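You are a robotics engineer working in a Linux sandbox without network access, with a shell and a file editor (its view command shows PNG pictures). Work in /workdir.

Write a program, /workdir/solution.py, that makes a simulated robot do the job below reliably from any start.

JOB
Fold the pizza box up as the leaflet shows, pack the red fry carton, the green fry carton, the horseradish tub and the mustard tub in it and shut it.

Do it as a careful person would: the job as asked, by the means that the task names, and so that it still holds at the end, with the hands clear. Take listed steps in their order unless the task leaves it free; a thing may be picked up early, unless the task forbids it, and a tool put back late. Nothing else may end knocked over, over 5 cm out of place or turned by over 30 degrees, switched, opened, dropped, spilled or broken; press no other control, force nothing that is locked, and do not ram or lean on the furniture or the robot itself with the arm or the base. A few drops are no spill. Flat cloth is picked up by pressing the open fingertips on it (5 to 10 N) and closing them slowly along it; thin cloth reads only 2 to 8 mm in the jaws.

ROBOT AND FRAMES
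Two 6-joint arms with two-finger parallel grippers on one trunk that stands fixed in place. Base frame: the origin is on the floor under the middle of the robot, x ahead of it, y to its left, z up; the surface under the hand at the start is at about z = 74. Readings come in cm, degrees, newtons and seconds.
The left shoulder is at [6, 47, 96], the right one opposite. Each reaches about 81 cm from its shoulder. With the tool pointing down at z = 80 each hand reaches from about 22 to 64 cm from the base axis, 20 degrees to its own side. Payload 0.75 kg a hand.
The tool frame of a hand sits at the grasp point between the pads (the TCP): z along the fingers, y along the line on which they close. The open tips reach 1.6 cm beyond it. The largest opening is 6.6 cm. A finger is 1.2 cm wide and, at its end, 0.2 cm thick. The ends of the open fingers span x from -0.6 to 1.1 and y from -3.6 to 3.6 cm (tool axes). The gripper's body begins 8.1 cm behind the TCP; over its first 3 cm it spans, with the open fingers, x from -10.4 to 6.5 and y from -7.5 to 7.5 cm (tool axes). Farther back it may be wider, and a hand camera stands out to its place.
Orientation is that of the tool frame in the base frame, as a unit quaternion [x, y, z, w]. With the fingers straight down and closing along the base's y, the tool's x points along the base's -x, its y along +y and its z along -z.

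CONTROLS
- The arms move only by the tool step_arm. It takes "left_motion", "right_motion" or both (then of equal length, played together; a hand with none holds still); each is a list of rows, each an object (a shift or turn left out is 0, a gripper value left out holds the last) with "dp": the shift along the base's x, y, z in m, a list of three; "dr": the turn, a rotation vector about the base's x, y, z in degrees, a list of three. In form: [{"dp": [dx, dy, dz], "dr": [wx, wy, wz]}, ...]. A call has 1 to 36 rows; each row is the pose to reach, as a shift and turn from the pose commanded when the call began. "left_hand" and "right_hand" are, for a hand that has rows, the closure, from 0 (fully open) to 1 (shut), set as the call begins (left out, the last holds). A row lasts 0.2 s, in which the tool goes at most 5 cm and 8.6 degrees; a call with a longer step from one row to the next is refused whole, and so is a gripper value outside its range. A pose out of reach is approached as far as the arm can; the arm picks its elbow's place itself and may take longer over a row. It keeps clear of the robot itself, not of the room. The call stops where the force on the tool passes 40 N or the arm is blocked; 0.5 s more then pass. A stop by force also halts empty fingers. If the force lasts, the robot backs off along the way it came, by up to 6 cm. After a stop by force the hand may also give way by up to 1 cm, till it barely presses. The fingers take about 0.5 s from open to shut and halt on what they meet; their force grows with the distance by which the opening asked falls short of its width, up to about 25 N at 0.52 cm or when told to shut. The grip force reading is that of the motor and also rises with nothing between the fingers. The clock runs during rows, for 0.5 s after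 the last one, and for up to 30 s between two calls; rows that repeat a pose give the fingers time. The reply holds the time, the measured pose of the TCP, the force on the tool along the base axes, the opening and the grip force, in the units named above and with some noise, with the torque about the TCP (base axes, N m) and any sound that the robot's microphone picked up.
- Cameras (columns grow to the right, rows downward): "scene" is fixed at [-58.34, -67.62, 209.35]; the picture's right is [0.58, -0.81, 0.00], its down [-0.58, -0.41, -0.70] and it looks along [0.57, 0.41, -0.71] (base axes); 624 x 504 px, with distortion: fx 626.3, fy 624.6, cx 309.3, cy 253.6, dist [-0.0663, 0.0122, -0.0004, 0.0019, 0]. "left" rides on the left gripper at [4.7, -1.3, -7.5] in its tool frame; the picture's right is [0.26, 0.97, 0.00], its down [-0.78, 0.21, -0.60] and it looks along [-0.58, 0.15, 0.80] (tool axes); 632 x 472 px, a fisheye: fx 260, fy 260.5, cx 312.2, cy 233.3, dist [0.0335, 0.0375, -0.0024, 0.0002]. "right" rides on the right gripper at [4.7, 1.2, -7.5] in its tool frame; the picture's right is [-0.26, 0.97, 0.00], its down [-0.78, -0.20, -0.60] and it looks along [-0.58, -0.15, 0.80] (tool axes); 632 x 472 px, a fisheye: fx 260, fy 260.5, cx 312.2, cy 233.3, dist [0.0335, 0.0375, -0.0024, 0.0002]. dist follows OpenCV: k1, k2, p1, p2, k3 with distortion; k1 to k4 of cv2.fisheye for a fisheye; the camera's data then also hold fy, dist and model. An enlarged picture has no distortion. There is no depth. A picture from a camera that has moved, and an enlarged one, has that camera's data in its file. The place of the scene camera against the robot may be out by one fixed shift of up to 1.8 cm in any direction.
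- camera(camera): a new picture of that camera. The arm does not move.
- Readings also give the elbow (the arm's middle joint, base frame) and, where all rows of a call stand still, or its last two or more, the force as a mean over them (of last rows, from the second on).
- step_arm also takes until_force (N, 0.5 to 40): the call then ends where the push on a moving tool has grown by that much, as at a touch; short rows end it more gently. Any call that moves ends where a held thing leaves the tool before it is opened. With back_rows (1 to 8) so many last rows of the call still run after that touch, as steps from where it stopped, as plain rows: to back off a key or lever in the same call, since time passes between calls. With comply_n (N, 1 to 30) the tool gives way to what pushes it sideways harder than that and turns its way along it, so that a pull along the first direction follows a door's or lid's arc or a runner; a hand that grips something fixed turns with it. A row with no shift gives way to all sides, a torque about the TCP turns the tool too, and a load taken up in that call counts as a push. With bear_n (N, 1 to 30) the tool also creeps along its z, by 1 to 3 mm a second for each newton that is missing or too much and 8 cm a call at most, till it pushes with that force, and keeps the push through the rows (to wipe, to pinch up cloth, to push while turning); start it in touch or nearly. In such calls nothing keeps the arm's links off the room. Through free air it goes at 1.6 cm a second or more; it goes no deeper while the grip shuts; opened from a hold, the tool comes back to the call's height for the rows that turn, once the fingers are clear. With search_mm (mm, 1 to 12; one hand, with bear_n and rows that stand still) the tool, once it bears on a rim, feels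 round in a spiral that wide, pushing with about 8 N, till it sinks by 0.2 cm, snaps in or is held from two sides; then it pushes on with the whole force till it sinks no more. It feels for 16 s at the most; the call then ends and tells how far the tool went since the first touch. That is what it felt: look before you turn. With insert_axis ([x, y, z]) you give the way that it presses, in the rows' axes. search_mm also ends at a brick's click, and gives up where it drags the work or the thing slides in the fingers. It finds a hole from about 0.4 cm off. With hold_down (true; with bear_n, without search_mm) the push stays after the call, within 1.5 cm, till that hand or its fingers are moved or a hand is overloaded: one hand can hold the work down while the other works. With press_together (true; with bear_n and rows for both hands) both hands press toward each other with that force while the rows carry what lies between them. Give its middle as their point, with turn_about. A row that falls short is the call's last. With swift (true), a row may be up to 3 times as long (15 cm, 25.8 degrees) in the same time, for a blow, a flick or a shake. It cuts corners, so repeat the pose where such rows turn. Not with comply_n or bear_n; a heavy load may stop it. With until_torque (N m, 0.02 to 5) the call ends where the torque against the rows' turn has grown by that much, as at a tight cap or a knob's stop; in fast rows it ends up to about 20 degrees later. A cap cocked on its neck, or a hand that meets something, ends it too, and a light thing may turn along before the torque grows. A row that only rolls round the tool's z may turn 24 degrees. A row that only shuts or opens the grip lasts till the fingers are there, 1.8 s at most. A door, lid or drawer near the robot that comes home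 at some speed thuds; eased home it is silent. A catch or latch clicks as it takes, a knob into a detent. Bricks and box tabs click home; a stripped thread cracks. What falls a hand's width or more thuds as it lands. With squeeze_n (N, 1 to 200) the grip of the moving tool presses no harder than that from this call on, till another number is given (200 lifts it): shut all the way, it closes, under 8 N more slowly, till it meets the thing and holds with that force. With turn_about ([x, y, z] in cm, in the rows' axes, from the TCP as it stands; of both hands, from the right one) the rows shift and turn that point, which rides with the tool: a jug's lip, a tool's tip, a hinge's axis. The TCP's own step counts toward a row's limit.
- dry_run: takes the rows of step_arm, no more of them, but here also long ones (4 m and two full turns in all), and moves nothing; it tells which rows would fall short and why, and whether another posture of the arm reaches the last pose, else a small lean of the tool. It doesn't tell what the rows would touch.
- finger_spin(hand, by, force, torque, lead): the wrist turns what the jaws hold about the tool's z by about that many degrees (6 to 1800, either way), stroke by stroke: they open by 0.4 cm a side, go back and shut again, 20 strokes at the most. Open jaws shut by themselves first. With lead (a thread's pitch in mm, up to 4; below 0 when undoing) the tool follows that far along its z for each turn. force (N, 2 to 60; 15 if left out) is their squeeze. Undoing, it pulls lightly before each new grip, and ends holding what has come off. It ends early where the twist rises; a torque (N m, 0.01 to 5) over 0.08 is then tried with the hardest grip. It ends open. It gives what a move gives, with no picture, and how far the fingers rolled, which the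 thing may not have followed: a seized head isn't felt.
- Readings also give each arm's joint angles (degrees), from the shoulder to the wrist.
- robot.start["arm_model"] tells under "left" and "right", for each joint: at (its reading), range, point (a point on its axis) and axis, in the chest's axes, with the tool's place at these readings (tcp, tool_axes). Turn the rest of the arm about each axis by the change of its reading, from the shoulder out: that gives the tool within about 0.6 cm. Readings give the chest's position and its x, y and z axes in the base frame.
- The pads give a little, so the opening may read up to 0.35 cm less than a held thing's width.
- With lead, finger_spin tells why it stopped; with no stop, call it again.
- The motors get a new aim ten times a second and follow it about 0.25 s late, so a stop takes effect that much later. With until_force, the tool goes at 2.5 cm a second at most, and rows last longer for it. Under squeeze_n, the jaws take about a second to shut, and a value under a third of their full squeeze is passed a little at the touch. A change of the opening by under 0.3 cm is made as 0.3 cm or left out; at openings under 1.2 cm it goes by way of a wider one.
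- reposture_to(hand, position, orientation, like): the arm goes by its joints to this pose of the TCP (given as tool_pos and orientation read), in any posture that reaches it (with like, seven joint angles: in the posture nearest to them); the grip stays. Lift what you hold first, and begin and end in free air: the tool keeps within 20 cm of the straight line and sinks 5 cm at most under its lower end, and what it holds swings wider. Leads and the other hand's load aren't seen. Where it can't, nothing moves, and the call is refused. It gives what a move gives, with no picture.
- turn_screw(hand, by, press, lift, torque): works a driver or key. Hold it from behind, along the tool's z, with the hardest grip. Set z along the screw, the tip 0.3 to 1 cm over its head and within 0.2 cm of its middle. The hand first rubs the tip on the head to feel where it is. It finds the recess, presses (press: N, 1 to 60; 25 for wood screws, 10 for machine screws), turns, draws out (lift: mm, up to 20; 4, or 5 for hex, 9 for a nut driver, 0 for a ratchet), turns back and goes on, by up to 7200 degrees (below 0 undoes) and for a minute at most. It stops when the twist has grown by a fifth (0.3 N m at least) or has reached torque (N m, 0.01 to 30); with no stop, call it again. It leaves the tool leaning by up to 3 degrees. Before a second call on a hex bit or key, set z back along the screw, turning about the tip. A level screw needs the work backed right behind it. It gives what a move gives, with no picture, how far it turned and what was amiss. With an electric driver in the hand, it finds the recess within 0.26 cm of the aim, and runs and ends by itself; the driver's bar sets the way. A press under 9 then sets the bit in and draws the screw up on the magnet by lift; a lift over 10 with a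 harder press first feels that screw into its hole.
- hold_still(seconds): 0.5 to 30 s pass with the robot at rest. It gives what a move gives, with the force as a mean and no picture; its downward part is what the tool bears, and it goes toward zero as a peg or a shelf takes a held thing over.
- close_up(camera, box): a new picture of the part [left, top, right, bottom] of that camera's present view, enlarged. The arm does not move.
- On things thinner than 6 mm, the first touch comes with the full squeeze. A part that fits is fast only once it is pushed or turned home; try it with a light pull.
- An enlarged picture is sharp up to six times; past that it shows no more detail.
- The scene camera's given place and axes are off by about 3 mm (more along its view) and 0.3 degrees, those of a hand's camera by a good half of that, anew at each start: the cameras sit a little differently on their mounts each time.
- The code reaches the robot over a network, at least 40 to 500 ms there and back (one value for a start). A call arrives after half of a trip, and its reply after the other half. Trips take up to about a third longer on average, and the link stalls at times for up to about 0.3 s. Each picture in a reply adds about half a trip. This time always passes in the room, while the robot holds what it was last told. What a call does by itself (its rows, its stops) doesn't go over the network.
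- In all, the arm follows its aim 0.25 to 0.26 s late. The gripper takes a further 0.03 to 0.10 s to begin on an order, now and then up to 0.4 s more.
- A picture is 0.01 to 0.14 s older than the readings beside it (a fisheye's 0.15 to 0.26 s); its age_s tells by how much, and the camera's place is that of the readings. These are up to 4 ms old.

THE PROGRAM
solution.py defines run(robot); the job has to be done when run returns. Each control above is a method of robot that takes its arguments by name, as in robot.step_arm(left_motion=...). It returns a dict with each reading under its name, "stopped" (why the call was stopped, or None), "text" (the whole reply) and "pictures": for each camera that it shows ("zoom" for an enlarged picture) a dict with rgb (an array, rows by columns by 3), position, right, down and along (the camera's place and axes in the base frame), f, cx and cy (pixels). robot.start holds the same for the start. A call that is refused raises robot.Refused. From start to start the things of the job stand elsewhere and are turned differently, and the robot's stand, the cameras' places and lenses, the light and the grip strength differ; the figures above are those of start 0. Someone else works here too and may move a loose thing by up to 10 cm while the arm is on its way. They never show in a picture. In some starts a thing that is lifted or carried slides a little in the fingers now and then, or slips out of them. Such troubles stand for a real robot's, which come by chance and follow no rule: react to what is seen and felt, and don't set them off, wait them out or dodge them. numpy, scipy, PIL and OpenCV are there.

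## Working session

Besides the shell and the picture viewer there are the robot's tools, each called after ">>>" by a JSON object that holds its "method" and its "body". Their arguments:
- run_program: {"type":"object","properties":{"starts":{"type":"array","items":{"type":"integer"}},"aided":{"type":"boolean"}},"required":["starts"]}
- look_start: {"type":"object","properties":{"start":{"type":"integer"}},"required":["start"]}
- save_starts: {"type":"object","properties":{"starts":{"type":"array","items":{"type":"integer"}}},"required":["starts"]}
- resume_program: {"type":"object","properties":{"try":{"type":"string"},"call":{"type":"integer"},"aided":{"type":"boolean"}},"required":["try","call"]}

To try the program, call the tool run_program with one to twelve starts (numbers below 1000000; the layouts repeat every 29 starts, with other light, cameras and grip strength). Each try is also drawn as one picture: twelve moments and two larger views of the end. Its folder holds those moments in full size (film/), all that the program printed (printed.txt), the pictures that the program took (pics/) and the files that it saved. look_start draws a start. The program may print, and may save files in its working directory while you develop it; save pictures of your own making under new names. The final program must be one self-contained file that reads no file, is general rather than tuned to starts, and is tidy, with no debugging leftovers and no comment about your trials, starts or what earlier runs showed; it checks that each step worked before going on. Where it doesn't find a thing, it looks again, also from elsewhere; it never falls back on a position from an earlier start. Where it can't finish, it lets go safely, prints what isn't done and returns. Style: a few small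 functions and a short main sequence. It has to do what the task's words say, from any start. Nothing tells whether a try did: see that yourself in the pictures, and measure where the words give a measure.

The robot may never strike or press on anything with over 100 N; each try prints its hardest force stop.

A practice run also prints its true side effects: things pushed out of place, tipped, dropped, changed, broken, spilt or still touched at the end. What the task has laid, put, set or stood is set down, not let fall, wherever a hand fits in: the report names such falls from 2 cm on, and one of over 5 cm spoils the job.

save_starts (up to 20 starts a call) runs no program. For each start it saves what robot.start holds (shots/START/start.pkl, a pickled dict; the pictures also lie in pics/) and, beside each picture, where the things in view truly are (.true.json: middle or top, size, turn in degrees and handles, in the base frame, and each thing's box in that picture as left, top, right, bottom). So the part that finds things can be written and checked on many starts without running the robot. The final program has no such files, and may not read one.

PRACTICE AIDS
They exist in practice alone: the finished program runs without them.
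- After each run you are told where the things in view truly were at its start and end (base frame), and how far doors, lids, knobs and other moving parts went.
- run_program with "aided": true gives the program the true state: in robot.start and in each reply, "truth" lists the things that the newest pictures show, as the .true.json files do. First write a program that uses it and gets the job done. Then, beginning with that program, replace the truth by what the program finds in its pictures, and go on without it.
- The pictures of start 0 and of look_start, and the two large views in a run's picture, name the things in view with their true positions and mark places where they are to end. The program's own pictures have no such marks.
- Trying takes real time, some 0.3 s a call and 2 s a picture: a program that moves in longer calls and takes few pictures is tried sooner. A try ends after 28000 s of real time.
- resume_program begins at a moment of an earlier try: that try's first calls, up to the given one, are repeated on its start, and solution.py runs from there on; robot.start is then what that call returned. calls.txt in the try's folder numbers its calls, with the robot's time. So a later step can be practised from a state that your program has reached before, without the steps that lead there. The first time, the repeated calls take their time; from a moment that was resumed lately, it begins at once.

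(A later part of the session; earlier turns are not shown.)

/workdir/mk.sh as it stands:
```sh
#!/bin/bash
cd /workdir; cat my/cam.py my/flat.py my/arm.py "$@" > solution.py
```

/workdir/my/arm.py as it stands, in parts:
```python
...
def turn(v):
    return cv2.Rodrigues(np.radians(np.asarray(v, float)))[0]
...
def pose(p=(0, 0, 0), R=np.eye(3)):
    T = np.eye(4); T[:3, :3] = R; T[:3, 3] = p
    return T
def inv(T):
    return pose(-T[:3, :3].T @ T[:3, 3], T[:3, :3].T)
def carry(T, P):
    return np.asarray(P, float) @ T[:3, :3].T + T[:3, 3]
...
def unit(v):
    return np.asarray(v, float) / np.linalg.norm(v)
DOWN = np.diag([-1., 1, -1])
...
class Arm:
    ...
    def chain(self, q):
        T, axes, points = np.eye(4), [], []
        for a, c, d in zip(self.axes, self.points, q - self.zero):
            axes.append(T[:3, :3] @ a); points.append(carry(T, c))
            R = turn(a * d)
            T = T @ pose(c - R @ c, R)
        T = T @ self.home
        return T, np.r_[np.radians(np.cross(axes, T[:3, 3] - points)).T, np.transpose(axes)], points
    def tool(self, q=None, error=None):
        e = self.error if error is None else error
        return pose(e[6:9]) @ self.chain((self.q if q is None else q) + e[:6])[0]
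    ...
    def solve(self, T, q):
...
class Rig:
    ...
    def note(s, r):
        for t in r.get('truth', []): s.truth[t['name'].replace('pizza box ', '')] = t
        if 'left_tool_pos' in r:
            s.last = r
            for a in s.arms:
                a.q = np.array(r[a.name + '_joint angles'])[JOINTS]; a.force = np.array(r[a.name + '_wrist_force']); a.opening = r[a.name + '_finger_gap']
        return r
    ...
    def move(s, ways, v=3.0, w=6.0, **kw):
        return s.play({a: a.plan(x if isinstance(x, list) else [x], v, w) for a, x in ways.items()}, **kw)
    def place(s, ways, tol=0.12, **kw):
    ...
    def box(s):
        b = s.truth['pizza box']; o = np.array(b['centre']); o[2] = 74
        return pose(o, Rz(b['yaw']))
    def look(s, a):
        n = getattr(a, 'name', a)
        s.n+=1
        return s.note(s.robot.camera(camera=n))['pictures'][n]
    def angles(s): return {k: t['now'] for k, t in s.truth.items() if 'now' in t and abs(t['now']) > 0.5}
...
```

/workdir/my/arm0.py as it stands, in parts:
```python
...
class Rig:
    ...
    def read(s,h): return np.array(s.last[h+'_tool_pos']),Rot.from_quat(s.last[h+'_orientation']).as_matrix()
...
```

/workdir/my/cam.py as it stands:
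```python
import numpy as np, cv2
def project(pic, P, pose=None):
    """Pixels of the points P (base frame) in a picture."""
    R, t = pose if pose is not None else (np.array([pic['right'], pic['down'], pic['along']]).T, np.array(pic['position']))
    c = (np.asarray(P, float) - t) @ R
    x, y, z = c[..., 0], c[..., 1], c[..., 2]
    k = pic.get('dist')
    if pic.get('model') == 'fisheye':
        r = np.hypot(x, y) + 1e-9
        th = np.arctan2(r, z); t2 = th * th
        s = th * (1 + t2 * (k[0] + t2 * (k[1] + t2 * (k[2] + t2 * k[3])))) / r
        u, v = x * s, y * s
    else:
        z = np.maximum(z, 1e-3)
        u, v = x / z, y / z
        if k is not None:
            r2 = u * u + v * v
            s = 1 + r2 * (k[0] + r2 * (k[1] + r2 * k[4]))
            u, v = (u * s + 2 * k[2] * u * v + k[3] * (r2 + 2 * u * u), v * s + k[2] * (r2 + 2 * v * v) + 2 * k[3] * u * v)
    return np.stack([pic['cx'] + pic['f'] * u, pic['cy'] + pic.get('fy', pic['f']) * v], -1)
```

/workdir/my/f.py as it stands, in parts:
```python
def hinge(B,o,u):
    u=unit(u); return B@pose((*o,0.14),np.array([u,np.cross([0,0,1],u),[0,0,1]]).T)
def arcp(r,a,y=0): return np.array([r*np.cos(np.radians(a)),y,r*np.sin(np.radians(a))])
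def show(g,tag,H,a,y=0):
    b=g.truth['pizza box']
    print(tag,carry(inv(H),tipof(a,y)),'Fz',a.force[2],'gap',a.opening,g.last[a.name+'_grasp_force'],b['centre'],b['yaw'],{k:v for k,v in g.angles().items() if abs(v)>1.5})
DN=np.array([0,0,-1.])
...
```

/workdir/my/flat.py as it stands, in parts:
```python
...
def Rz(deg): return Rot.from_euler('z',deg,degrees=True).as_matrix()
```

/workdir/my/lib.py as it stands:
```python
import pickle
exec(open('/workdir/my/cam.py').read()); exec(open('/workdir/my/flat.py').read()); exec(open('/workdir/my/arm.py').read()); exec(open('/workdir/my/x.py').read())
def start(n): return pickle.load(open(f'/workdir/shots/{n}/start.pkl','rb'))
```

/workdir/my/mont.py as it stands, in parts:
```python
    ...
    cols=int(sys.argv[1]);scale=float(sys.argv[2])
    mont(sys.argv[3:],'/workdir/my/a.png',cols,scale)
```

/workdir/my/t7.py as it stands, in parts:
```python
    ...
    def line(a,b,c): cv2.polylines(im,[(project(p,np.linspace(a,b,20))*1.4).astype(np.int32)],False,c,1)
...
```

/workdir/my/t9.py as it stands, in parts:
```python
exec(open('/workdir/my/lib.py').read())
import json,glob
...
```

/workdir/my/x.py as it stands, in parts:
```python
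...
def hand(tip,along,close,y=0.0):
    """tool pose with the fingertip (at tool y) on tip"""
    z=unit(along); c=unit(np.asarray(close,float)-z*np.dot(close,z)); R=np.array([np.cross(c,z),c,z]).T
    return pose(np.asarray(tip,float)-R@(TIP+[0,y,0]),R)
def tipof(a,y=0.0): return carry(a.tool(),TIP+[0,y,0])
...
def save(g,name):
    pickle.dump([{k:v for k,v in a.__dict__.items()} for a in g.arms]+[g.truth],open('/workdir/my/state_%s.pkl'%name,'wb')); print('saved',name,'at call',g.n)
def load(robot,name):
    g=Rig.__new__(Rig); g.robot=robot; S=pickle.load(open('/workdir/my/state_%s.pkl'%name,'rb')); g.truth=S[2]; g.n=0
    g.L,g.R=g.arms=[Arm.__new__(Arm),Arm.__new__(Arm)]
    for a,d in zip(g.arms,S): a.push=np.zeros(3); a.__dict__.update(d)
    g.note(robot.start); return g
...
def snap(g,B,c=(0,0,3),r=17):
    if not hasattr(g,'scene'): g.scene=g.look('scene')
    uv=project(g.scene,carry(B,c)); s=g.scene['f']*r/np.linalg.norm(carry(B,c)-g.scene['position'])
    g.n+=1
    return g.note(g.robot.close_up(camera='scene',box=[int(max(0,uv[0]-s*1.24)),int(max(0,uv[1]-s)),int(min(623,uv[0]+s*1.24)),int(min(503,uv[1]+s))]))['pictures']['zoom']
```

>>> {"method": "resume_program", "body": {"try": "runs/011_start5", "call": 10, "aided": true}}

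```text
start 5: the program ran to its end; ended at 109 s after 44 calls; force stops 0; side effects: fry box is still touched; picture: runs/026_start5/film.png
truly, at the start (base frame, cm): pizza box middle [41.1, 10.1, 74.1], turned -168.0 degrees; red fry carton middle [51.9, -34.3, 75.2], turned -29.0 degrees; pizza box inside top [41.2, 9.9, 74.3], turned -168.0 degrees; green fry carton middle [68.0, -22.2, 75.2], turned 116.0 degrees; horseradish tub middle [34.0, 35.9, 75.3], turned -116.0 degrees; mustard tub middle [47.6, 41.4, 75.3], turned 103.0 degrees; pizza box front wall middle [38.6, 22.1, 74.1], turned to -0.0 degrees (shut 90.0, open 0.0); pizza box wall top middle [38.0, 25.1, 74.1], turned to -0.0 degrees (shut 90.0, open 0.0); pizza box inner wall middle [37.4, 27.9, 74.1], turned to -0.0 degrees (shut 90.0, open 0.0); pizza box left front ear middle [50.2, 24.5, 74.1], turned to -0.0 degrees (shut 90.0, open 0.0); pizza box right front ear middle [27.1, 19.6, 74.1], turned to -0.0 degrees (shut 90.0, open 0.0); pizza box right back ear middle [32.1, -4.3, 74.1], turned to 0.0 degrees (shut 90.0, open 0.0); pizza box left side middle [52.7, 12.5, 74.1], turned to 0.0 degrees (shut 90.0, open 0.0); pizza box right lid wing middle [35.6, -16.1, 74.1], turned to 0.0 degrees (shut 90.0, open 0.0); pizza box right side middle [29.6, 7.6, 74.1], turned to 0.0 degrees (shut 90.0, open 0.0); pizza box back wall middle [43.7, -2.0, 74.1], turned to -0.0 degrees (shut 90.0, open 0.0)
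truly, at the end (base frame, cm): pizza box middle [42.3, 9.9, 74.1], turned -168.0 degrees; red fry carton middle [51.9, -34.3, 75.2], turned -29.0 degrees; pizza box inside top [42.3, 9.7, 74.3], turned -168.0 degrees; green fry carton middle [68.0, -22.2, 75.2], turned 116.0 degrees; horseradish tub middle [34.0, 35.9, 75.3], turned -116.0 degrees; mustard tub middle [47.6, 41.4, 75.3], turned 103.0 degrees; pizza box back wall middle [44.8, -2.2, 74.1], turned to 0.1 degrees (shut 90.0, open 0.0); pizza box left side middle [52.5, 11.9, 76.5], turned to 62.9 degrees (shut 90.0, open 0.0); pizza box left front ear middle [50.0, 23.9, 76.5], turned to -0.0 degrees (shut 90.0, open 0.0); pizza box left back ear middle [54.9, -0.1, 76.5], turned to 0.1 degrees (shut 90.0, open 0.0); pizza box right back ear middle [33.8, -4.4, 75.9], turned to 0.1 degrees (shut 90.0, open 0.0); pizza box right side middle [31.4, 7.6, 75.9], turned to 40.8 degrees (shut 90.0, open 0.0); pizza box front wall middle [39.8, 21.9, 74.2], turned to 0.2 degrees (shut 90.0, open 0.0); pizza box wall top middle [39.2, 24.9, 74.2], turned to -0.0 degrees (shut 90.0, open 0.0); pizza box lid middle [47.1, -13.8, 74.2], turned to -0.1 degrees (shut 90.0, open 0.0); pizza box inner wall middle [38.7, 27.7, 74.2], turned to -0.0 degrees (shut 90.0, open 0.0)
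truly, parts that move: pizza box front wall turns from 90 (shut) to 0 (open) degrees: -0 at the start, -0 to 0.2 on the way, 0.2 at the end; pizza box wall top turns from 90 (shut) to 0 (open) degrees: -0 at the start, -0 to -0 on the way, -0 at the end; pizza box inner wall turns from 90 (shut) to 0 (open) degrees: -0 at the start, -0 to -0 on the way, -0 at the end; pizza box left front ear turns from 90 (shut) to 0 (open) degrees: -0 at the start, -0 to -0 on the way, -0 at the end; pizza box right front ear turns from 90 (shut) to 0 (open) degrees: -0 at the start, -0 to -0 on the way, 0 at the end; pizza box right back ear turns from 90 (shut) to 0 (open) degrees: 0 at the start, 0 to 0.1 on the way, 0.1 at the end; pizza box left side turns from 90 (shut) to 0 (open) degrees: 0 at the start, 0 to 113.4 on the way, 62.9 at the end; pizza box right lid wing turns from 90 (shut) to 0 (open) degrees: 0 at the start, 0 to 0 on the way, 0 at the end
, 74.1] -167.0 {'left side': 22.1}
14 [ 5.09 -0.26  1.73] Fz 24.0 gap 6.22 7.0 [41.4, 10.1, 74.1] -167.0 {'left side': 22.0, 'right side': 19.4}
back [ 5.66 -0.15 -0.  ] Fz 12.9 gap 6.59 0.1 [41.4, 10.1, 74.1] -167.0 {'left side': 22.0, 'right side': 4.5}
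sq [ 5.43 -0.23 -0.06] Fz 16.2 gap 6.29 6.4 [41.4, 10.1, 74.1] -167.0 {'left side': 22.0, 'right side': 4.7}
40 [ 3.6  -0.37  3.79] Fz 28.3 gap 5.78 6.7 [41.4, 10.1, 74.1] -167.0 {'left side': 22.0, 'right side': 53.4}
up [ 5.76 -0.19  7.61] Fz -2.3 gap 6.58 0.1 [41.4, 10.0, 74.1] -167.0 {'left side': 22.0, 'right side': 25.0}
hold r [0.04 6.18 0.53] F[ 7.98  5.24 19.8 ] box [41.4, 10.1, 74.1] -167.0 0 {'left side': 22.0, 'right side': 25.0}
saved a5 at call 22
start [5.37 0.01 0.55] Fz -1.6 gap 6.58 0.0 [41.4, 10.1, 74.1] -167.0 {'left side': 22.0, 'right side': 25.0}
25.0 [ 4.93 -0.07  0.72] Fz 2.5 gap 6.58 0.0 [41.4, 10.1, 74.1] -167.0 {'left side': 22.0, 'right side': 25.0}
35.0 [ 4.69 -0.09  1.01] Fz -6.4 gap 6.59 0.5 [41.5, 10.1, 74.1] -167.0 {'left side': 22.0, 'right side': 27.4}
45.0 [ 4.26 -0.09  1.73] Fz -6.5 gap 6.59 0.6 [41.5, 10.1, 74.1] -167.0 {'left side': 22.0, 'right side': 36.1}
55.0 [ 3.87 -0.15  2.23] Fz -7.0 gap 6.59 0.8 [41.5, 10.1, 74.1] -167.0 {'left side': 22.0, 'right side': 42.7}
70 [ 3.04 -0.23  2.85] Fz -5.8 gap 6.59 0.3 [41.6, 10.1, 74.1] -168.0 {'left side': 22.0, 'right side': 53.1}
top [-0.82  1.06  2.24] Fz 7.8 gap 6.59 0.6 [43.2, 9.5, 74.1] -172.0 {'left side': 22.0, 'right side': 75.5}
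free [ 1.72 -0.11  7.75] Fz -6.0 gap 6.58 0.1 [43.2, 9.6, 74.1] -172.0 {'left side': 22.0, 'right side': 40.9}
start [ 5.26 -0.49  0.58] Fz -4.9 gap 6.58 0.1 [43.2, 9.6, 74.1] -172.0 {'left side': 22.0, 'right side': 40.9}
22.0 [ 4.76 -0.16  0.59] Fz -5.4 gap 6.59 0.7 [43.2, 9.6, 74.1] -172.0 {'left side': 22.2, 'right side': 40.9}
32.0 [4.46 0.03 1.42] Fz -5.1 gap 6.59 0.7 [43.2, 9.6, 74.1] -172.0 {'left side': 30.7, 'right side': 40.9}
42.0 [4.   0.19 1.99] Fz -5.7 gap 6.59 0.5 [43.2, 9.6, 74.1] -172.0 {'left side': 38.4, 'right side': 40.9}
52.0 [3.45 0.44 2.51] Fz -6.5 gap 6.59 0.5 [43.0, 9.7, 74.1] -171.0 {'left side': 43.8, 'right side': 40.9}
70 [2.14 0.92 3.04] Fz -7.9 gap 6.59 0.4 [42.6, 9.8, 74.1] -170.0 {'left side': 53.5, 'right side': 40.9}
top [-2.4   0.51  3.15] Fz 6.4 gap 6.59 0.8 [42.4, 9.8, 74.1] -169.0 {'left side': 113.4, 'right side': 40.9}
free [1.34 0.09 7.99] Fz -4.6 gap 6.58 0.1 [42.3, 9.9, 74.1] -168.0 {'left side': 62.9, 'right side': 40.8}
saved b5 at call 42
```

```bash
cd /workdir; head -22 runs/026_start5/printed.txt | cut -c1-200
```

```text
down [ 5.5   0.19 -0.26] Fz 22.3 gap 6.5 0.0 [41.1, 10.1, 74.1] -168.0 {}
sq [ 5.4   0.23 -0.2 ] Fz 15.1 gap 6.1 6.9 [41.3, 10.1, 74.1] -168.0 {}
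14 [5.08 0.31 1.48] Fz 14.7 gap 6.01 6.3 [41.3, 10.1, 74.1] -168.0 {'left side': 17.6}
back [ 5.78  0.37 -0.25] Fz 21.7 gap 6.57 0.0 [41.3, 10.1, 74.1] -168.0 {'left side': 2.7}
sq [ 5.52  0.33 -0.14] Fz 15.3 gap 6.05 7.1 [41.4, 10.2, 74.1] -168.0 {'left side': 2.6}
40 [3.68 0.38 3.75] Fz 19.5 gap 5.54 6.5 [41.4, 10.1, 74.1] -167.0 {'left side': 49.0}
up [5.65 0.31 7.71] Fz 0.5 gap 6.59 0.0 [41.4, 10.1, 74.1] -167.0 {'left side': 22.1}
down [ 5.65 -0.24 -0.07] Fz 23.9 gap 6.57 0.1 [41.4, 10.1, 74.1] -167.0 {'left side': 22.1}
sq [ 5.36 -0.26 -0.07] Fz 23.7 gap 6.31 6.7 [41.4, 10.1, 74.1] -167.0 {'left side': 22.1}
14 [ 5.09 -0.26  1.73] Fz 24.0 gap 6.22 7.0 [41.4, 10.1, 74.1] -167.0 {'left side': 22.0, 'right side': 19.4}
back [ 5.66 -0.15 -0.  ] Fz 12.9 gap 6.59 0.1 [41.4, 10.1, 74.1] -167.0 {'left side': 22.0, 'right side': 4.5}
sq [ 5.43 -0.23 -0.06] Fz 16.2 gap 6.29 6.4 [41.4, 10.1, 74.1] -167.0 {'left side': 22.0, 'right side': 4.7}
40 [ 3.6  -0.37  3.79] Fz 28.3 gap 5.78 6.7 [41.4, 10.1, 74.1] -167.0 {'left side': 22.0, 'right side': 53.4}
up [ 5.76 -0.19  7.61] Fz -2.3 gap 6.58 0.1 [41.4, 10.0, 74.1] -167.0 {'left side': 22.0, 'right side': 25.0}
hold r [0.04 6.18 0.53] F[ 7.98  5.24 19.8 ] box [41.4, 10.1, 74.1] -167.0 0 {'left side': 22.0, 'right side': 25.0}
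saved a5 at call 22
start [5.37 0.01 0.55] Fz -1.6 gap 6.58 0.0 [41.4, 10.1, 74.1] -167.0 {'left side': 22.0, 'right side': 25.0}
25.0 [ 4.93 -0.07  0.72] Fz 2.5 gap 6.58 0.0 [41.4, 10.1, 74.1] -167.0 {'left side': 22.0, 'right side': 25.0}
35.0 [ 4.69 -0.09  1.01] Fz -6.4 gap 6.59 0.5 [41.5, 10.1, 74.1] -167.0 {'left side': 22.0, 'right side': 27.4}
45.0 [ 4.26 -0.09  1.73] Fz -6.5 gap 6.59 0.6 [41.5, 10.1, 74.1] -167.0 {'left side': 22.0, 'right side': 36.1}
55.0 [ 3.87 -0.15  2.23] Fz -7.0 gap 6.59 0.8 [41.5, 10.1, 74.1] -167.0 {'left side': 22.0, 'right side': 42.7}
70 [ 3.04 -0.23  2.85] Fz -5.8 gap 6.59 0.3 [41.6, 10.1, 74.1] -168.0 {'left side': 22.0, 'right side': 53.1}
```

```bash
cd /workdir; cat >> my/f.py <<'EOF'
def rock(g,a,Hf,name,sgn,x,top,final=None,P=15):
    H=Hf(); IN=-H[:3,0]
    f=lambda t,w,z=0.14: H@hand((-x,0,z),turn((0,-t,0))@[0,0,-1],(sgn,0,0),-sgn*w/2)
    s=lambda t: show(g,t,Hf(),a,-sgn*a.opening/2)
    g.place({a:[f(0,6.6,1.5)]},grip={a:0.})
    g.move({a:[f(0,6.6,0.5),(f(0,6.6),DN*P)]},v=1); s('down')
    if final is None:
        g.move({a:(f(0,6.1),DN*P)},grip={a:1-3.0/6.6},squeeze_n=7.5,rest=5); s('sq')
        w=a.opening
        g.move({a:[(f(t,w-t/top),DN*P+IN*2) for t in np.linspace(0,top,int(top/4)+2)[1:]]},v=2,w=6,rest=8); s(top)
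        w=a.opening
    else:
        g.move({a:[(f(t,6.6),DN*P+IN*2) for t in np.linspace(0,top,int(top/4)+2)[1:]]},v=2,w=6); s(top)
        for w in np.linspace(6.6,final,7)[1:]:
            g.move({a:(f(top,w),DN*(P+5)+IN*4)},grip={a:1-w/6.6},squeeze_n=200,rest=0); s(round(w,1))
        g.note(g.robot.hold_still(seconds=3)); g.n+=1; s('held')
    g.move({a:[f(top,w,0.6),f(top,6.6,1.2)]+[f(t,6.6,1.5) for t in np.linspace(top,0,5)]},grip={a:0.},v=2,w=7); s('up')
EOF
cat > my/e9.py <<'EOF'
def run(robot):
    g=load(robot,'a5'); L,R=g.arms; B=g.box()
    g.move({R:pose((30,-20,92),DOWN)})
    for sx,name,sgn in ((1,'right side',-1),(-1,'left side',1)):
        W=lambda: hinge(g.box(),(sx*9.15,-6),(sx,0,0))
        room=lambda: 6.6-5.32*np.cos(np.radians(g.angles()[name]))-0.5
        rock(g,L,W,name,sgn,room(),46)
        x=room(); t=42; ph=np.radians(30)
        rock(g,L,W,name,sgn,x,t,final=x*np.sin(ph)/np.sin(ph+np.radians(t)))
        g.move({L:pose((0,0,7))@L.tool()})
    save(g,'b5')
    snap(g,g.box())
EOF
./mk.sh my/x.py my/f.py my/e9.py
```

```text
(no output)
```

>>> {"method": "resume_program", "body": {"try": "runs/026_start5", "call": 32, "aided": true}}

```text
start 5: the program crashed; ended at 139 s after 30 calls; force stops 2, the hardest at 40 N; side effects: fry box is still touched; fry box right side is still touched; picture: runs/027_start5/film.png
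truly, at the start (base frame, cm): pizza box middle [41.1, 10.1, 74.1], turned -168.0 degrees; red fry carton middle [51.9, -34.3, 75.2], turned -29.0 degrees; pizza box inside top [41.2, 9.9, 74.3], turned -168.0 degrees; green fry carton middle [68.0, -22.2, 75.2], turned 116.0 degrees; horseradish tub middle [34.0, 35.9, 75.3], turned -116.0 degrees; mustard tub middle [47.6, 41.4, 75.3], turned 103.0 degrees; pizza box front wall middle [38.6, 22.1, 74.1], turned to -0.0 degrees (shut 90.0, open 0.0); pizza box wall top middle [38.0, 25.1, 74.1], turned to -0.0 degrees (shut 90.0, open 0.0); pizza box inner wall middle [37.4, 27.9, 74.1], turned to -0.0 degrees (shut 90.0, open 0.0); pizza box left front ear middle [50.2, 24.5, 74.1], turned to -0.0 degrees (shut 90.0, open 0.0); pizza box right front ear middle [27.1, 19.6, 74.1], turned to -0.0 degrees (shut 90.0, open 0.0); pizza box right back ear middle [32.1, -4.3, 74.1], turned to 0.0 degrees (shut 90.0, open 0.0); pizza box left side middle [52.7, 12.5, 74.1], turned to 0.0 degrees (shut 90.0, open 0.0); pizza box right lid wing middle [35.6, -16.1, 74.1], turned to 0.0 degrees (shut 90.0, open 0.0); pizza box right side middle [29.6, 7.6, 74.1], turned to 0.0 degrees (shut 90.0, open 0.0); pizza box back wall middle [43.7, -2.0, 74.1], turned to -0.0 degrees (shut 90.0, open 0.0)
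truly, at the end (base frame, cm): pizza box middle [62.7, 9.1, 81.0], turned -168.0 degrees; red fry carton middle [52.3, -36.3, 75.2], turned -38.0 degrees; pizza box inside top [62.7, 8.9, 81.1], turned -168.0 degrees; green fry carton middle [68.1, -22.3, 75.2], turned 117.0 degrees; horseradish tub middle [34.0, 35.9, 75.3], turned -116.0 degrees; mustard tub middle [47.6, 41.4, 75.3], turned 103.0 degrees; pizza box right front ear middle [50.4, 18.9, 75.3], turned to -0.0 degrees (shut 90.0, open 0.0); pizza box right side middle [52.9, 7.0, 75.4], turned to 35.1 degrees (shut 90.0, open 0.0); pizza box front wall middle [60.1, 21.2, 80.9], turned to 0.6 degrees (shut 90.0, open 0.0); pizza box wall top middle [59.5, 24.1, 80.9], turned to -0.1 degrees (shut 90.0, open 0.0); pizza box inner wall middle [58.8, 26.9, 80.8], turned to -0.1 degrees (shut 90.0, open 0.0); pizza box right back ear middle [55.5, -5.0, 75.6], turned to 0.8 degrees (shut 90.0, open 0.0); pizza box back wall middle [65.2, -3.0, 81.2], turned to 4.1 degrees (shut 90.0, open 0.0); pizza box left front ear middle [68.7, 23.0, 88.5], turned to -0.0 degrees (shut 90.0, open 0.0); pizza box left side middle [71.2, 11.0, 88.7], turned to 21.9 degrees (shut 90.0, open 0.0); box leaflet middle [80.1, 10.1, 87.3], turned -90.0 degrees
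truly, parts that move: pizza box front wall turns from 90 (shut) to 0 (open) degrees: -0 at the start, -0 to 3.3 on the way, 0.6 at the end; pizza box wall top turns from 90 (shut) to 0 (open) degrees: -0 at the start, -0.1 to -0 on the way, -0.1 at the end; pizza box inner wall turns from 90 (shut) to 0 (open) degrees: -0 at the start, -0.1 to -0 on the way, -0.1 at the end; pizza box left front ear turns from 90 (shut) to 0 (open) degrees: -0 at the start, -0 to -0 on the way, -0 at the end; pizza box right front ear turns from 90 (shut) to 0 (open) degrees: -0 at the start, -0 to -0 on the way, -0 at the end; pizza box right back ear turns from 90 (shut) to 0 (open) degrees: 0 at the start, 0 to 0.8 on the way, 0.8 at the end; pizza box left side turns from 90 (shut) to 0 (open) degrees: 0 at the start, 0 to 49 on the way, 21.9 at the end; pizza box right lid wing turns from 90 (shut) to 0 (open) degrees: 0 at the start, 0 to 0.3 on the way, 0.3 at the end
ide': 31.7}
down [-23.79   1.03  -0.02] Fz 19.2 gap 6.5 0.1 [63.4, 9.1, 78.7] -168.0 {'front wall': 3.0, 'left side': 21.9, 'right side': 31.7, 'back wall': 9.2}
sq [-22.51   1.02   0.03] Fz 10.9 gap 5.15 6.7 [62.9, 9.2, 78.6] -168.0 {'front wall': 3.3, 'left side': 21.9, 'right side': 31.5, 'back wall': 8.6}
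46 [-13.46   1.38  -0.01] Fz 24.9 gap 5.1 6.6 [53.9, 7.7, 87.0] -158.0 {'left side': 21.9, 'right side': 39.9}
up [-23.16   1.21   1.47] Fz 2.6 gap 6.59 0.0 [62.7, 9.1, 81.2] -167.0 {'left side': 21.9, 'right side': 35.1, 'back wall': 4.4}
UNREACH left [56.24 14.32 77.24] 1.6303559130020335 [ 33.02  66.36  30.6    1.17  80.02 -45.02]
UNREACH left [58.93 14.8  77.24] 14.97285445538059 [ 31.28  66.36   5.29   1.17  97.88 -46.65]
UNREACH left [61.63 15.29 77.24] 8.502454326336398 [ 29.66  66.36   5.29   1.17  91.18 -48.14]
UNREACH left [64.32 15.77 77.24] 12.736025623183377 [ 28.14  66.36   5.29   1.17  89.48 -49.54]
UNREACH left [67.02 16.25 77.24] 14.389114475705846 [ 26.71  66.36   5.29   1.18  87.66 -50.84]
UNREACH left [69.71 16.74 77.24] 15.622717216779126 [ 25.38  66.36   5.29   1.19  85.76 -52.04]
UNREACH left [72.41 17.22 77.24] 16.793208039486622 [ 24.14  66.36   5.29   1.21  83.83 -53.16]
Traceback (most recent call last):
  File "solution.py", line 324, in run
    rock(g,L,W,name,sgn,x,t,final=x*np.sin(ph)/np.sin(ph+np.radians(t)))
    ~~~~^^^^^^^^^^^^^^^^^^^^^^^^^^^^^^^^^^^^^^^^^^^^^^^^^^^^^^^^^^^^^^^^
  File "solution.py", line 303, in rock
    g.place({a:[f(0,6.6,1.5)]},grip={a:0.})
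    ~~~~~~~^^^^^^^^^^^^^^^^^^^^^^^^^^^^^^^^
  File "solution.py", line 198, in place
    s.move(ways, **kw)
    ~~~~~~^^^^^^^^^^^^
  File "solution.py", line 196, in move
    return s.play({a: a.plan(x if isinstance(x, list) else [x], v, w) for a, x in ways.items()}, **kw)
           ~~~~~~^^^^^^^^^^^^^^^^^^^^^^^^^^^^^^^^^^^^^^^^^^^^^^^^^^^^^^^^^^^^^^^^^^^^^^^^^^^^^^^^^^^^^
  File "solution.py", line 188, in play
    r = s.note(s.robot.step_arm(**args)); s.n+=1
               ~~~~~~~~~~~~~~~~^^^^^^^^
Refused: row 3 steps farther than a row can; nothing moved
```

```bash
cd /workdir; head -12 runs/027_start5/printed.txt | cut -c1-200
```

```text
down [-1.29  0.11  0.25] Fz 18.9 gap 6.54 0.0 [39.4, 7.0, 74.1] -166.0 {'left side': 22.0, 'right side': 24.4}
sq [-1.35  0.08  0.25] Fz 18.3 gap 6.1 6.7 [39.4, 7.0, 74.1] -166.0 {'left side': 22.0, 'right side': 24.7}
46 [-1.38  0.    0.33] Fz 27.9 gap 4.82 6.2 [39.5, 7.0, 74.1] -166.0 {'left side': 22.0, 'right side': 82.9}
up [-0.26  0.17  1.61] Fz -4.0 gap 6.59 0.1 [40.3, 7.0, 74.2] -167.0 {'left side': 22.0, 'right side': 42.4}
down [-2.26 -0.12  0.28] Fz 18.0 gap 6.58 0.1 [40.3, 7.0, 74.1] -167.0 {'left side': 22.0, 'right side': 42.4}
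42 [-2.38 -0.24  0.25] Fz 27.7 gap 6.2 0.1 [40.3, 7.0, 74.1] -167.0 {'left side': 22.0, 'right side': 72.3}
STOP stopped in row 2 (left hand): the force on the tool passed its limit at 40 N (the readings are from after the stop); the commanded pose is now the measured one
5.7 [-1.09 -0.44  0.3 ] Fz 5.0 gap 5.74 0.1 [41.7, 6.9, 74.1] -168.0 {'left side': 21.9, 'right side': 59.4}
4.8 [ 0.26 -0.34  0.42] Fz 26.1 gap 4.82 1.7 [43.7, 7.1, 74.2] -170.0 {'left side': 21.9, 'right side': 40.2}
3.9 [ 0.38 -0.34  0.42] Fz 31.0 gap 4.77 21.2 [44.2, 7.1, 74.2] -170.0 {'left side': 21.9, 'right side': 39.8}
STOP stopped in row 1 (left hand): the force on the tool passed its limit at 40 N (the readings are from after the stop); the commanded pose is now the measured one
3.0 [ 0.38 -0.34  0.47] Fz 1.5 gap 4.8 0.0 [44.6, 7.1, 74.2] -170.0 {'left side': 21.9, 'right side': 38.3}
```

```bash
cd /workdir; cat >> my/f.py <<'EOF'
def sweep2(g,a,Hf,name,sgn,top=150):
    H=Hf(); r=5.32; a0=g.angles()[name]
    f=lambda p: H@hand(p,(0,0,-1),(sgn,0,0),sgn*3.3)
    e=arcp(r,a0); d=np.array([0.06,0,0.9])
    g.place({a:[f(e+[0.6,0,6]),f(e+[0.6,0,0]-d)]},grip={a:0.})
    Fn=1.0
    for b in list(np.arange(a0+8,top,12))+[top]*3+list(np.arange(top-20,70,-20)):
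        H=Hf()
        n=arcp(1,b+90); u=arcp(1,b)
        p=arcp(r,b)-d if b<90 else arcp(4.5,b)-n*0.14
        C=max(0,Fn*np.tan(np.radians(60-b)))+1 if b<60 else 0
        g.move({a:(f(p),H[:3,:3]@(Fn*n-C*u))},v=1.5,rest=3)
        now=g.angles()[name]; bx=g.truth['pizza box']
        print(round(b),now,'Fn %.1f'%Fn,carry(inv(Hf()),tipof(a,sgn*3.3)),p,H[:3,:3].T@g.last['left_mean force'],bx['centre'],bx['yaw'])
        Fn=np.clip(Fn+np.radians(b-now)*4.5*2.5,0,14)
    g.move({a:[f(arcp(4.5,75)),f((1.8,0,8))]},v=1.5); show(g,'free',H,a)
EOF
cat > my/e9.py <<'EOF'
def run(robot):
    g=load(robot,'a5'); L,R=g.arms; B=g.box()
    sweep2(g,L,lambda: hinge(g.box(),(9.15,-4),(1,0,0)),'right side',-1)
    sweep2(g,L,lambda: hinge(g.box(),(-9.15,-4),(-1,0,0)),'left side',1)
    save(g,'b5')
    snap(g,g.box())
EOF
./mk.sh my/x.py my/f.py my/e9.py
```

```text
(no output)
```

>>> {"method": "resume_program", "body": {"try": "runs/026_start5", "call": 32, "aided": true}}

```text
start 5: the program crashed; ended at 99 s after 16 calls; force stops 2, the hardest at 40 N; side effects: fry box right side is still touched; picture: runs/028_start5/film.png
truly, at the start (base frame, cm): pizza box middle [41.1, 10.1, 74.1], turned -168.0 degrees; red fry carton middle [51.9, -34.3, 75.2], turned -29.0 degrees; pizza box inside top [41.2, 9.9, 74.3], turned -168.0 degrees; green fry carton middle [68.0, -22.2, 75.2], turned 116.0 degrees; horseradish tub middle [34.0, 35.9, 75.3], turned -116.0 degrees; mustard tub middle [47.6, 41.4, 75.3], turned 103.0 degrees; pizza box front wall middle [38.6, 22.1, 74.1], turned to -0.0 degrees (shut 90.0, open 0.0); pizza box wall top middle [38.0, 25.1, 74.1], turned to -0.0 degrees (shut 90.0, open 0.0); pizza box inner wall middle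 [37.4, 27.9, 74.1], turned to -0.0 degrees (shut 90.0, open 0.0); pizza box left front ear middle [50.2, 24.5, 74.1], turned to -0.0 degrees (shut 90.0, open 0.0); pizza box right front ear middle [27.1, 19.6, 74.1], turned to -0.0 degrees (shut 90.0, open 0.0); pizza box right back ear middle [32.1, -4.3, 74.1], turned to 0.0 degrees (shut 90.0, open 0.0); pizza box left side middle [52.7, 12.5, 74.1], turned to 0.0 degrees (shut 90.0, open 0.0); pizza box right lid wing middle [35.6, -16.1, 74.1], turned to 0.0 degrees (shut 90.0, open 0.0); pizza box right side middle [29.6, 7.6, 74.1], turned to 0.0 degrees (shut 90.0, open 0.0); pizza box back wall middle [43.7, -2.0, 74.1], turned to -0.0 degrees (shut 90.0, open 0.0)
truly, at the end (base frame, cm): pizza box middle [58.6, 3.1, 76.3], turned 167.0 degrees; red fry carton middle [51.2, -40.1, 75.2], turned -19.0 degrees; pizza box inside top [58.5, 2.9, 76.5], turned 167.0 degrees; green fry carton middle [71.6, -22.8, 75.2], turned 129.0 degrees; horseradish tub middle [34.0, 35.9, 75.3], turned -116.0 degrees; mustard tub middle [47.6, 41.4, 75.3], turned 103.0 degrees; pizza box right side middle [48.6, 5.3, 79.4], turned to 61.9 degrees (shut 90.0, open 0.0); pizza box back wall middle [55.8, -8.9, 75.6], turned to 0.8 degrees (shut 90.0, open 0.0); pizza box right back ear middle [45.8, -6.6, 78.7], turned to 0.1 degrees (shut 90.0, open 0.0); pizza box right front ear middle [51.4, 17.2, 80.1], turned to 0.0 degrees (shut 90.0, open 0.0); pizza box left back ear middle [67.0, -11.5, 76.0], turned to 1.0 degrees (shut 90.0, open 0.0); pizza box front wall middle [61.4, 15.1, 77.1], turned to 0.0 degrees (shut 90.0, open 0.0); pizza box lid middle [53.1, -20.4, 75.3], turned to 1.2 degrees (shut 90.0, open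 0.0); pizza box left side middle [69.9, 0.5, 76.7], turned to 26.2 degrees (shut 90.0, open 0.0); pizza box wall top middle [62.1, 18.0, 77.2], turned to 0.0 degrees (shut 90.0, open 0.0); pizza box right lid wing middle [42.5, -18.3, 76.0], turned to 0.0 degrees (shut 90.0, open 0.0)
truly, parts that move: pizza box front wall turns from 90 (shut) to 0 (open) degrees: -0 at the start, -0 to 0.2 on the way, 0 at the end; pizza box wall top turns from 90 (shut) to 0 (open) degrees: -0 at the start, -0 to -0 on the way, 0 at the end; pizza box inner wall turns from 90 (shut) to 0 (open) degrees: -0 at the start, -0 to -0 on the way, -0 at the end; pizza box left front ear turns from 90 (shut) to 0 (open) degrees: -0 at the start, -0 to -0 on the way, -0 at the end; pizza box right front ear turns from 90 (shut) to 0 (open) degrees: -0 at the start, -0 to -0 on the way, 0 at the end; pizza box right back ear turns from 90 (shut) to 0 (open) degrees: 0 at the start, 0 to 0.1 on the way, 0.1 at the end; pizza box left side turns from 90 (shut) to 0 (open) degrees: 0 at the start, 0 to 26.2 on the way, 26.2 at the end; pizza box right lid wing turns from 90 (shut) to 0 (open) degrees: 0 at the start, 0 to 0 on the way, 0 at the end
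assed its limit at 40 N (the readings are from after the stop) (hand on the other arm); the commanded pose is now the measured one
141 77.4 Fn 14.0 [1.02 0.78 1.86] [-3.41  0.    2.94] [ 37.33 -12.98  15.48] [48.6, 6.8, 74.2] 176.0
150 52.0 Fn 14.0 [3.33 2.69 2.25] [-3.83  0.    2.37] [24.21 -3.76  4.2 ] [54.1, 4.8, 74.2] 167.0
UNREACH left [52.97  8.89 78.11] 4.102925807687808 [ 39.05  66.36  24.42   1.16  83.96 -64.24]
STOP stopped in row 8 (left hand): the force on the tool passed its limit at 40 N (the readings are from after the stop) (hand on the other arm); the commanded pose is now the measured one
150 61.9 Fn 14.0 [1.97 3.34 5.55] [-3.83  0.    2.37] [35.51 -7.58 -4.28] [58.5, 3.2, 76.3] 167.0
UNREACH left [51.82  5.34 80.92] 6.9097396201206776 [ 42.65  66.36  14.04   0.05  89.1  -67.22]
UNREACH left [52.93  5.73 80.36] 5.758864256520414 [ 41.62  66.36   5.29   0.29  94.27 -67.03]
UNREACH left [54.04  6.12 79.79] 4.65964665004167 [ 40.61  66.36   5.29   0.52  92.78 -66.68]
UNREACH left [55.15  6.51 79.23] 6.442903036222604 [ 39.62  66.36   5.29   0.74  92.2  -66.34]
UNREACH left [56.26  6.9  78.67] 9.02094950508087 [ 38.65  66.36   5.29   0.96  91.66 -65.98]
UNREACH left [57.37  7.29 78.11] 10.738247890532246 [ 37.7   66.36   5.29   1.16  91.12 -65.6 ]
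Traceback (most recent call last):
  File "solution.py", line 334, in run
    sweep2(g,L,lambda: hinge(g.box(),(9.15,-4),(1,0,0)),'right side',-1)
    ~~~~~~^^^^^^^^^^^^^^^^^^^^^^^^^^^^^^^^^^^^^^^^^^^^^^^^^^^^^^^^^^^^^^
  File "solution.py", line 327, in sweep2
    g.move({a:(f(p),H[:3,:3]@(Fn*n-C*u))},v=1.5,rest=3)
    ~~~~~~^^^^^^^^^^^^^^^^^^^^^^^^^^^^^^^^^^^^^^^^^^^^^
  File "solution.py", line 196, in move
    return s.play({a: a.plan(x if isinstance(x, list) else [x], v, w) for a, x in ways.items()}, **kw)
           ~~~~~~^^^^^^^^^^^^^^^^^^^^^^^^^^^^^^^^^^^^^^^^^^^^^^^^^^^^^^^^^^^^^^^^^^^^^^^^^^^^^^^^^^^^^
  File "solution.py", line 188, in play
    r = s.note(s.robot.step_arm(**args)); s.n+=1
               ~~~~~~~~~~~~~~~~^^^^^^^^
Refused: row 1 steps farther than a row can; nothing moved
```

```bash
cd /workdir; head -20 runs/028_start5/printed.txt | cut -c1-200
```

```text
33 28.3 Fn 1.0 [ 4.79 -0.28  1.73] [4.4 0.  2. ] [ 4.47 -1.85 -4.89] [41.5, 10.1, 74.1] -167.0
45 38.6 Fn 1.9 [ 4.35 -0.07  2.51] [3.7  0.   2.86] [ 6.94 -2.88 -3.18] [41.5, 10.1, 74.1] -168.0
57 52.5 Fn 3.2 [ 3.34 -0.25  3.44] [2.84 0.   3.56] [ 8.41 -2.92 -2.93] [41.8, 10.0, 74.1] -168.0
69 77.5 Fn 4.1 [ 1.31 -0.1   4.27] [1.85 0.   4.07] [ 9.3  -8.17  2.25] [41.9, 10.0, 74.1] -168.0
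81 79.5 Fn 2.4 [1.16 0.03 4.27] [0.77 0.   4.35] [ 11.24 -11.76   1.75] [41.9, 10.0, 74.1] -169.0
93 80.8 Fn 2.7 [ 1.06 -0.06  4.27] [-0.1  0.   4.5] [13.07 -8.68 -0.17] [42.1, 10.0, 74.1] -169.0
105 83.2 Fn 5.1 [0.8  0.15 4.24] [-1.03  0.    4.38] [ 17.61 -10.16   2.64] [42.9, 9.7, 74.1] -171.0
117 85.9 Fn 9.4 [0.57 0.35 3.98] [-1.92  0.    4.07] [23.51 -9.9   6.83] [44.6, 8.9, 74.1] -175.0
129 87.7 Fn 14.0 [0.37 0.54 3.34] [-2.72  0.    3.59] [28.9  -9.61  9.82] [46.7, 7.8, 74.1] -180.0
STOP stopped in row 5 (left hand): the force on the tool passed its limit at 40 N (the readings are from after the stop) (hand on the other arm); the commanded pose is now the measured one
141 77.4 Fn 14.0 [1.02 0.78 1.86] [-3.41  0.    2.94] [ 37.33 -12.98  15.48] [48.6, 6.8, 74.2] 176.0
150 52.0 Fn 14.0 [3.33 2.69 2.25] [-3.83  0.    2.37] [24.21 -3.76  4.2 ] [54.1, 4.8, 74.2] 167.0
UNREACH left [52.97  8.89 78.11] 4.102925807687808 [ 39.05  66.36  24.42   1.16  83.96 -64.24]
STOP stopped in row 8 (left hand): the force on the tool passed its limit at 40 N (the readings are from after the stop) (hand on the other arm); the commanded pose is now the measured one
150 61.9 Fn 14.0 [1.97 3.34 5.55] [-3.83  0.    2.37] [35.51 -7.58 -4.28] [58.5, 3.2, 76.3] 167.0
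UNREACH left [51.82  5.34 80.92] 6.9097396201206776 [ 42.65  66.36  14.04   0.05  89.1  -67.22]
UNREACH left [52.93  5.73 80.36] 5.758864256520414 [ 41.62  66.36   5.29   0.29  94.27 -67.03]
UNREACH left [54.04  6.12 79.79] 4.65964665004167 [ 40.61  66.36   5.29   0.52  92.78 -66.68]
UNREACH left [55.15  6.51 79.23] 6.442903036222604 [ 39.62  66.36   5.29   0.74  92.2  -66.34]
UNREACH left [56.26  6.9  78.67] 9.02094950508087 [ 38.65  66.36   5.29   0.96  91.66 -65.98]
```

```bash
cd /workdir; cat > my/e10.py <<'EOF'
def run(robot):
    g=load(robot,'c5'); L,R=g.arms; sc=g.look('scene'); out=[]
    p=np.array([42,25,88.]); v=unit((p-sc['position'])*[1,1,0]); side=np.cross(v,[0,0,1])
    vv=unit(p-sc['position']); d=unit(np.cross(side,vv))*-1; d=d if d[2]<0 else -d
    for c in (v,side):
        T=hand(p,d,c)
        if L.solve(T@pose(R=Rz(180)),L.goal)[1]<0.1 and abs(L.solve(T@pose(R=Rz(180)),L.goal)[0][5])<abs(L.solve(T,L.goal)[0][5]): T=T@pose(R=Rz(180))
        g.move({L:T},rest=2,grip={L:0.7})
        z=snap(g,L.tool(),(0,0,-10),15); out.append((z,L.tool(),L.opening,L.chain(L.q)[2]))
    pickle.dump(out,open('/workdir/my/handpics.pkl','wb'))
EOF
./mk.sh my/x.py my/f.py my/e10.py
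cat > my/t10.py <<'EOF'
exec(open('/workdir/my/lib.py').read())
ims=[]
for z,T,w,pts in pickle.load(open('/workdir/my/handpics.pkl','rb')):
    im=cv2.resize(np.clip((z['rgb']/255.)**0.6*255,0,255).astype(np.uint8)[...,::-1],None,fx=1.4,fy=1.4,interpolation=cv2.INTER_CUBIC)
    P=lambda p: tuple((project(z,carry(T,p))*1.4).round().astype(int))
    ax=0 if len(ims)==0 else 1
    for k in range(-12,13,2):
        a=np.zeros(3); a[ax]=k; cv2.line(im,P(a+[0,0,2]),P(a+[0,0,-24]),(0,255,255) if k==0 else (0,160,0),1); cv2.putText(im,str(k),P(a+[0,0,2.5]),0,0.4,(255,255,255))
    for k in range(2,-25,-2):
        a=np.zeros(3); a[ax]=12; cv2.line(im,P(a+[0,0,k]),P(-a+[0,0,k]),(0,160,0),1); cv2.putText(im,str(k),P(a+[0,0,k]),0,0.4,(255,255,255))
    ims.append(im)
cv2.imwrite('/workdir/my/a.png',np.hstack([i[:min(j.shape[0] for j in ims)] for i in ims]))
EOF
```

```text
(no output)
```

>>> {"method": "resume_program", "body": {"try": "runs/011_start5", "call": 10, "aided": true}}

```text
start 5: the program ran to its end; ended at 29 s after 6 calls; force stops 0; side effects: none; picture: runs/029_start5/film.png
truly, at the start (base frame, cm): pizza box middle [41.1, 10.1, 74.1], turned -168.0 degrees; red fry carton middle [51.9, -34.3, 75.2], turned -29.0 degrees; pizza box inside top [41.2, 9.9, 74.3], turned -168.0 degrees; green fry carton middle [68.0, -22.2, 75.2], turned 116.0 degrees; horseradish tub middle [34.0, 35.9, 75.3], turned -116.0 degrees; mustard tub middle [47.6, 41.4, 75.3], turned 103.0 degrees; pizza box front wall middle [38.6, 22.1, 74.1], turned to -0.0 degrees (shut 90.0, open 0.0); pizza box wall top middle [38.0, 25.1, 74.1], turned to -0.0 degrees (shut 90.0, open 0.0); pizza box inner wall middle [37.4, 27.9, 74.1], turned to -0.0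 degrees (shut 90.0, open 0.0); pizza box left front ear middle [50.2, 24.5, 74.1], turned to -0.0 degrees (shut 90.0, open 0.0); pizza box right front ear middle [27.1, 19.6, 74.1], turned to -0.0 degrees (shut 90.0, open 0.0); pizza box right back ear middle [32.1, -4.3, 74.1], turned to 0.0 degrees (shut 90.0, open 0.0); pizza box left side middle [52.7, 12.5, 74.1], turned to 0.0 degrees (shut 90.0, open 0.0); pizza box right lid wing middle [35.6, -16.1, 74.1], turned to 0.0 degrees (shut 90.0, open 0.0); pizza box right side middle [29.6, 7.6, 74.1], turned to 0.0 degrees (shut 90.0, open 0.0); pizza box back wall middle [43.7, -2.0, 74.1], turned to -0.0 degrees (shut 90.0, open 0.0)
truly, at the end (base frame, cm): pizza box middle [41.1, 10.1, 74.1], turned -168.0 degrees; red fry carton middle [51.9, -34.3, 75.2], turned -29.0 degrees; pizza box inside top [41.2, 9.9, 74.3], turned -168.0 degrees; green fry carton middle [68.0, -22.2, 75.2], turned 116.0 degrees; horseradish tub middle [34.0, 35.9, 75.3], turned -116.0 degrees; mustard tub middle [47.6, 41.4, 75.3], turned 103.0 degrees; pizza box right lid wing middle [35.6, -16.1, 74.1], turned to 0.0 degrees (shut 90.0, open 0.0); pizza box front wall middle [38.6, 22.1, 74.1], turned to -0.0 degrees (shut 90.0, open 0.0); pizza box wall top middle [38.0, 25.1, 74.1], turned to -0.0 degrees (shut 90.0, open 0.0); pizza box inner wall middle [37.4, 27.9, 74.1], turned to -0.0 degrees (shut 90.0, open 0.0); pizza box left front ear middle [50.2, 24.5, 74.1], turned to -0.0 degrees (shut 90.0, open 0.0); pizza box right back ear middle [32.1, -4.3, 74.1], turned to 0.0 degrees (shut 90.0, open 0.0); pizza box lid middle [46.1, -13.6, 74.1], turned to 0.0 degrees (shut 90.0, open 0.0); pizza box left side middle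 [52.7, 12.5, 74.1], turned to 0.0 degrees (shut 90.0, open 0.0); pizza box right front ear middle [27.1, 19.6, 74.1], turned to -0.0 degrees (shut 90.0, open 0.0); pizza box back wall middle [43.7, -2.0, 74.1], turned to -0.0 degrees (shut 90.0, open 0.0)
truly, parts that move: pizza box front wall turns from 90 (shut) to 0 (open) degrees: -0 at the start, -0 to -0 on the way, -0 at the end; pizza box wall top turns from 90 (shut) to 0 (open) degrees: -0 at the start, -0 to -0 on the way, -0 at the end; pizza box inner wall turns from 90 (shut) to 0 (open) degrees: -0 at the start, -0 to -0 on the way, -0 at the end; pizza box left front ear turns from 90 (shut) to 0 (open) degrees: -0 at the start, -0 to -0 on the way, -0 at the end; pizza box right front ear turns from 90 (shut) to 0 (open) degrees: -0 at the start, -0 to -0 on the way, -0 at the end; pizza box right back ear turns from 90 (shut) to 0 (open) degrees: 0 at the start, 0 to 0 on the way, 0 at the end; pizza box left side turns from 90 (shut) to 0 (open) degrees: 0 at the start, 0 to 0 on the way, 0 at the end; pizza box right lid wing turns from 90 (shut) to 0 (open) degrees: 0 at the start, 0 to 0 on the way, 0 at the end
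```

```bash
cd /workdir; python3 my/t10.py
```

```text
(no output)
```

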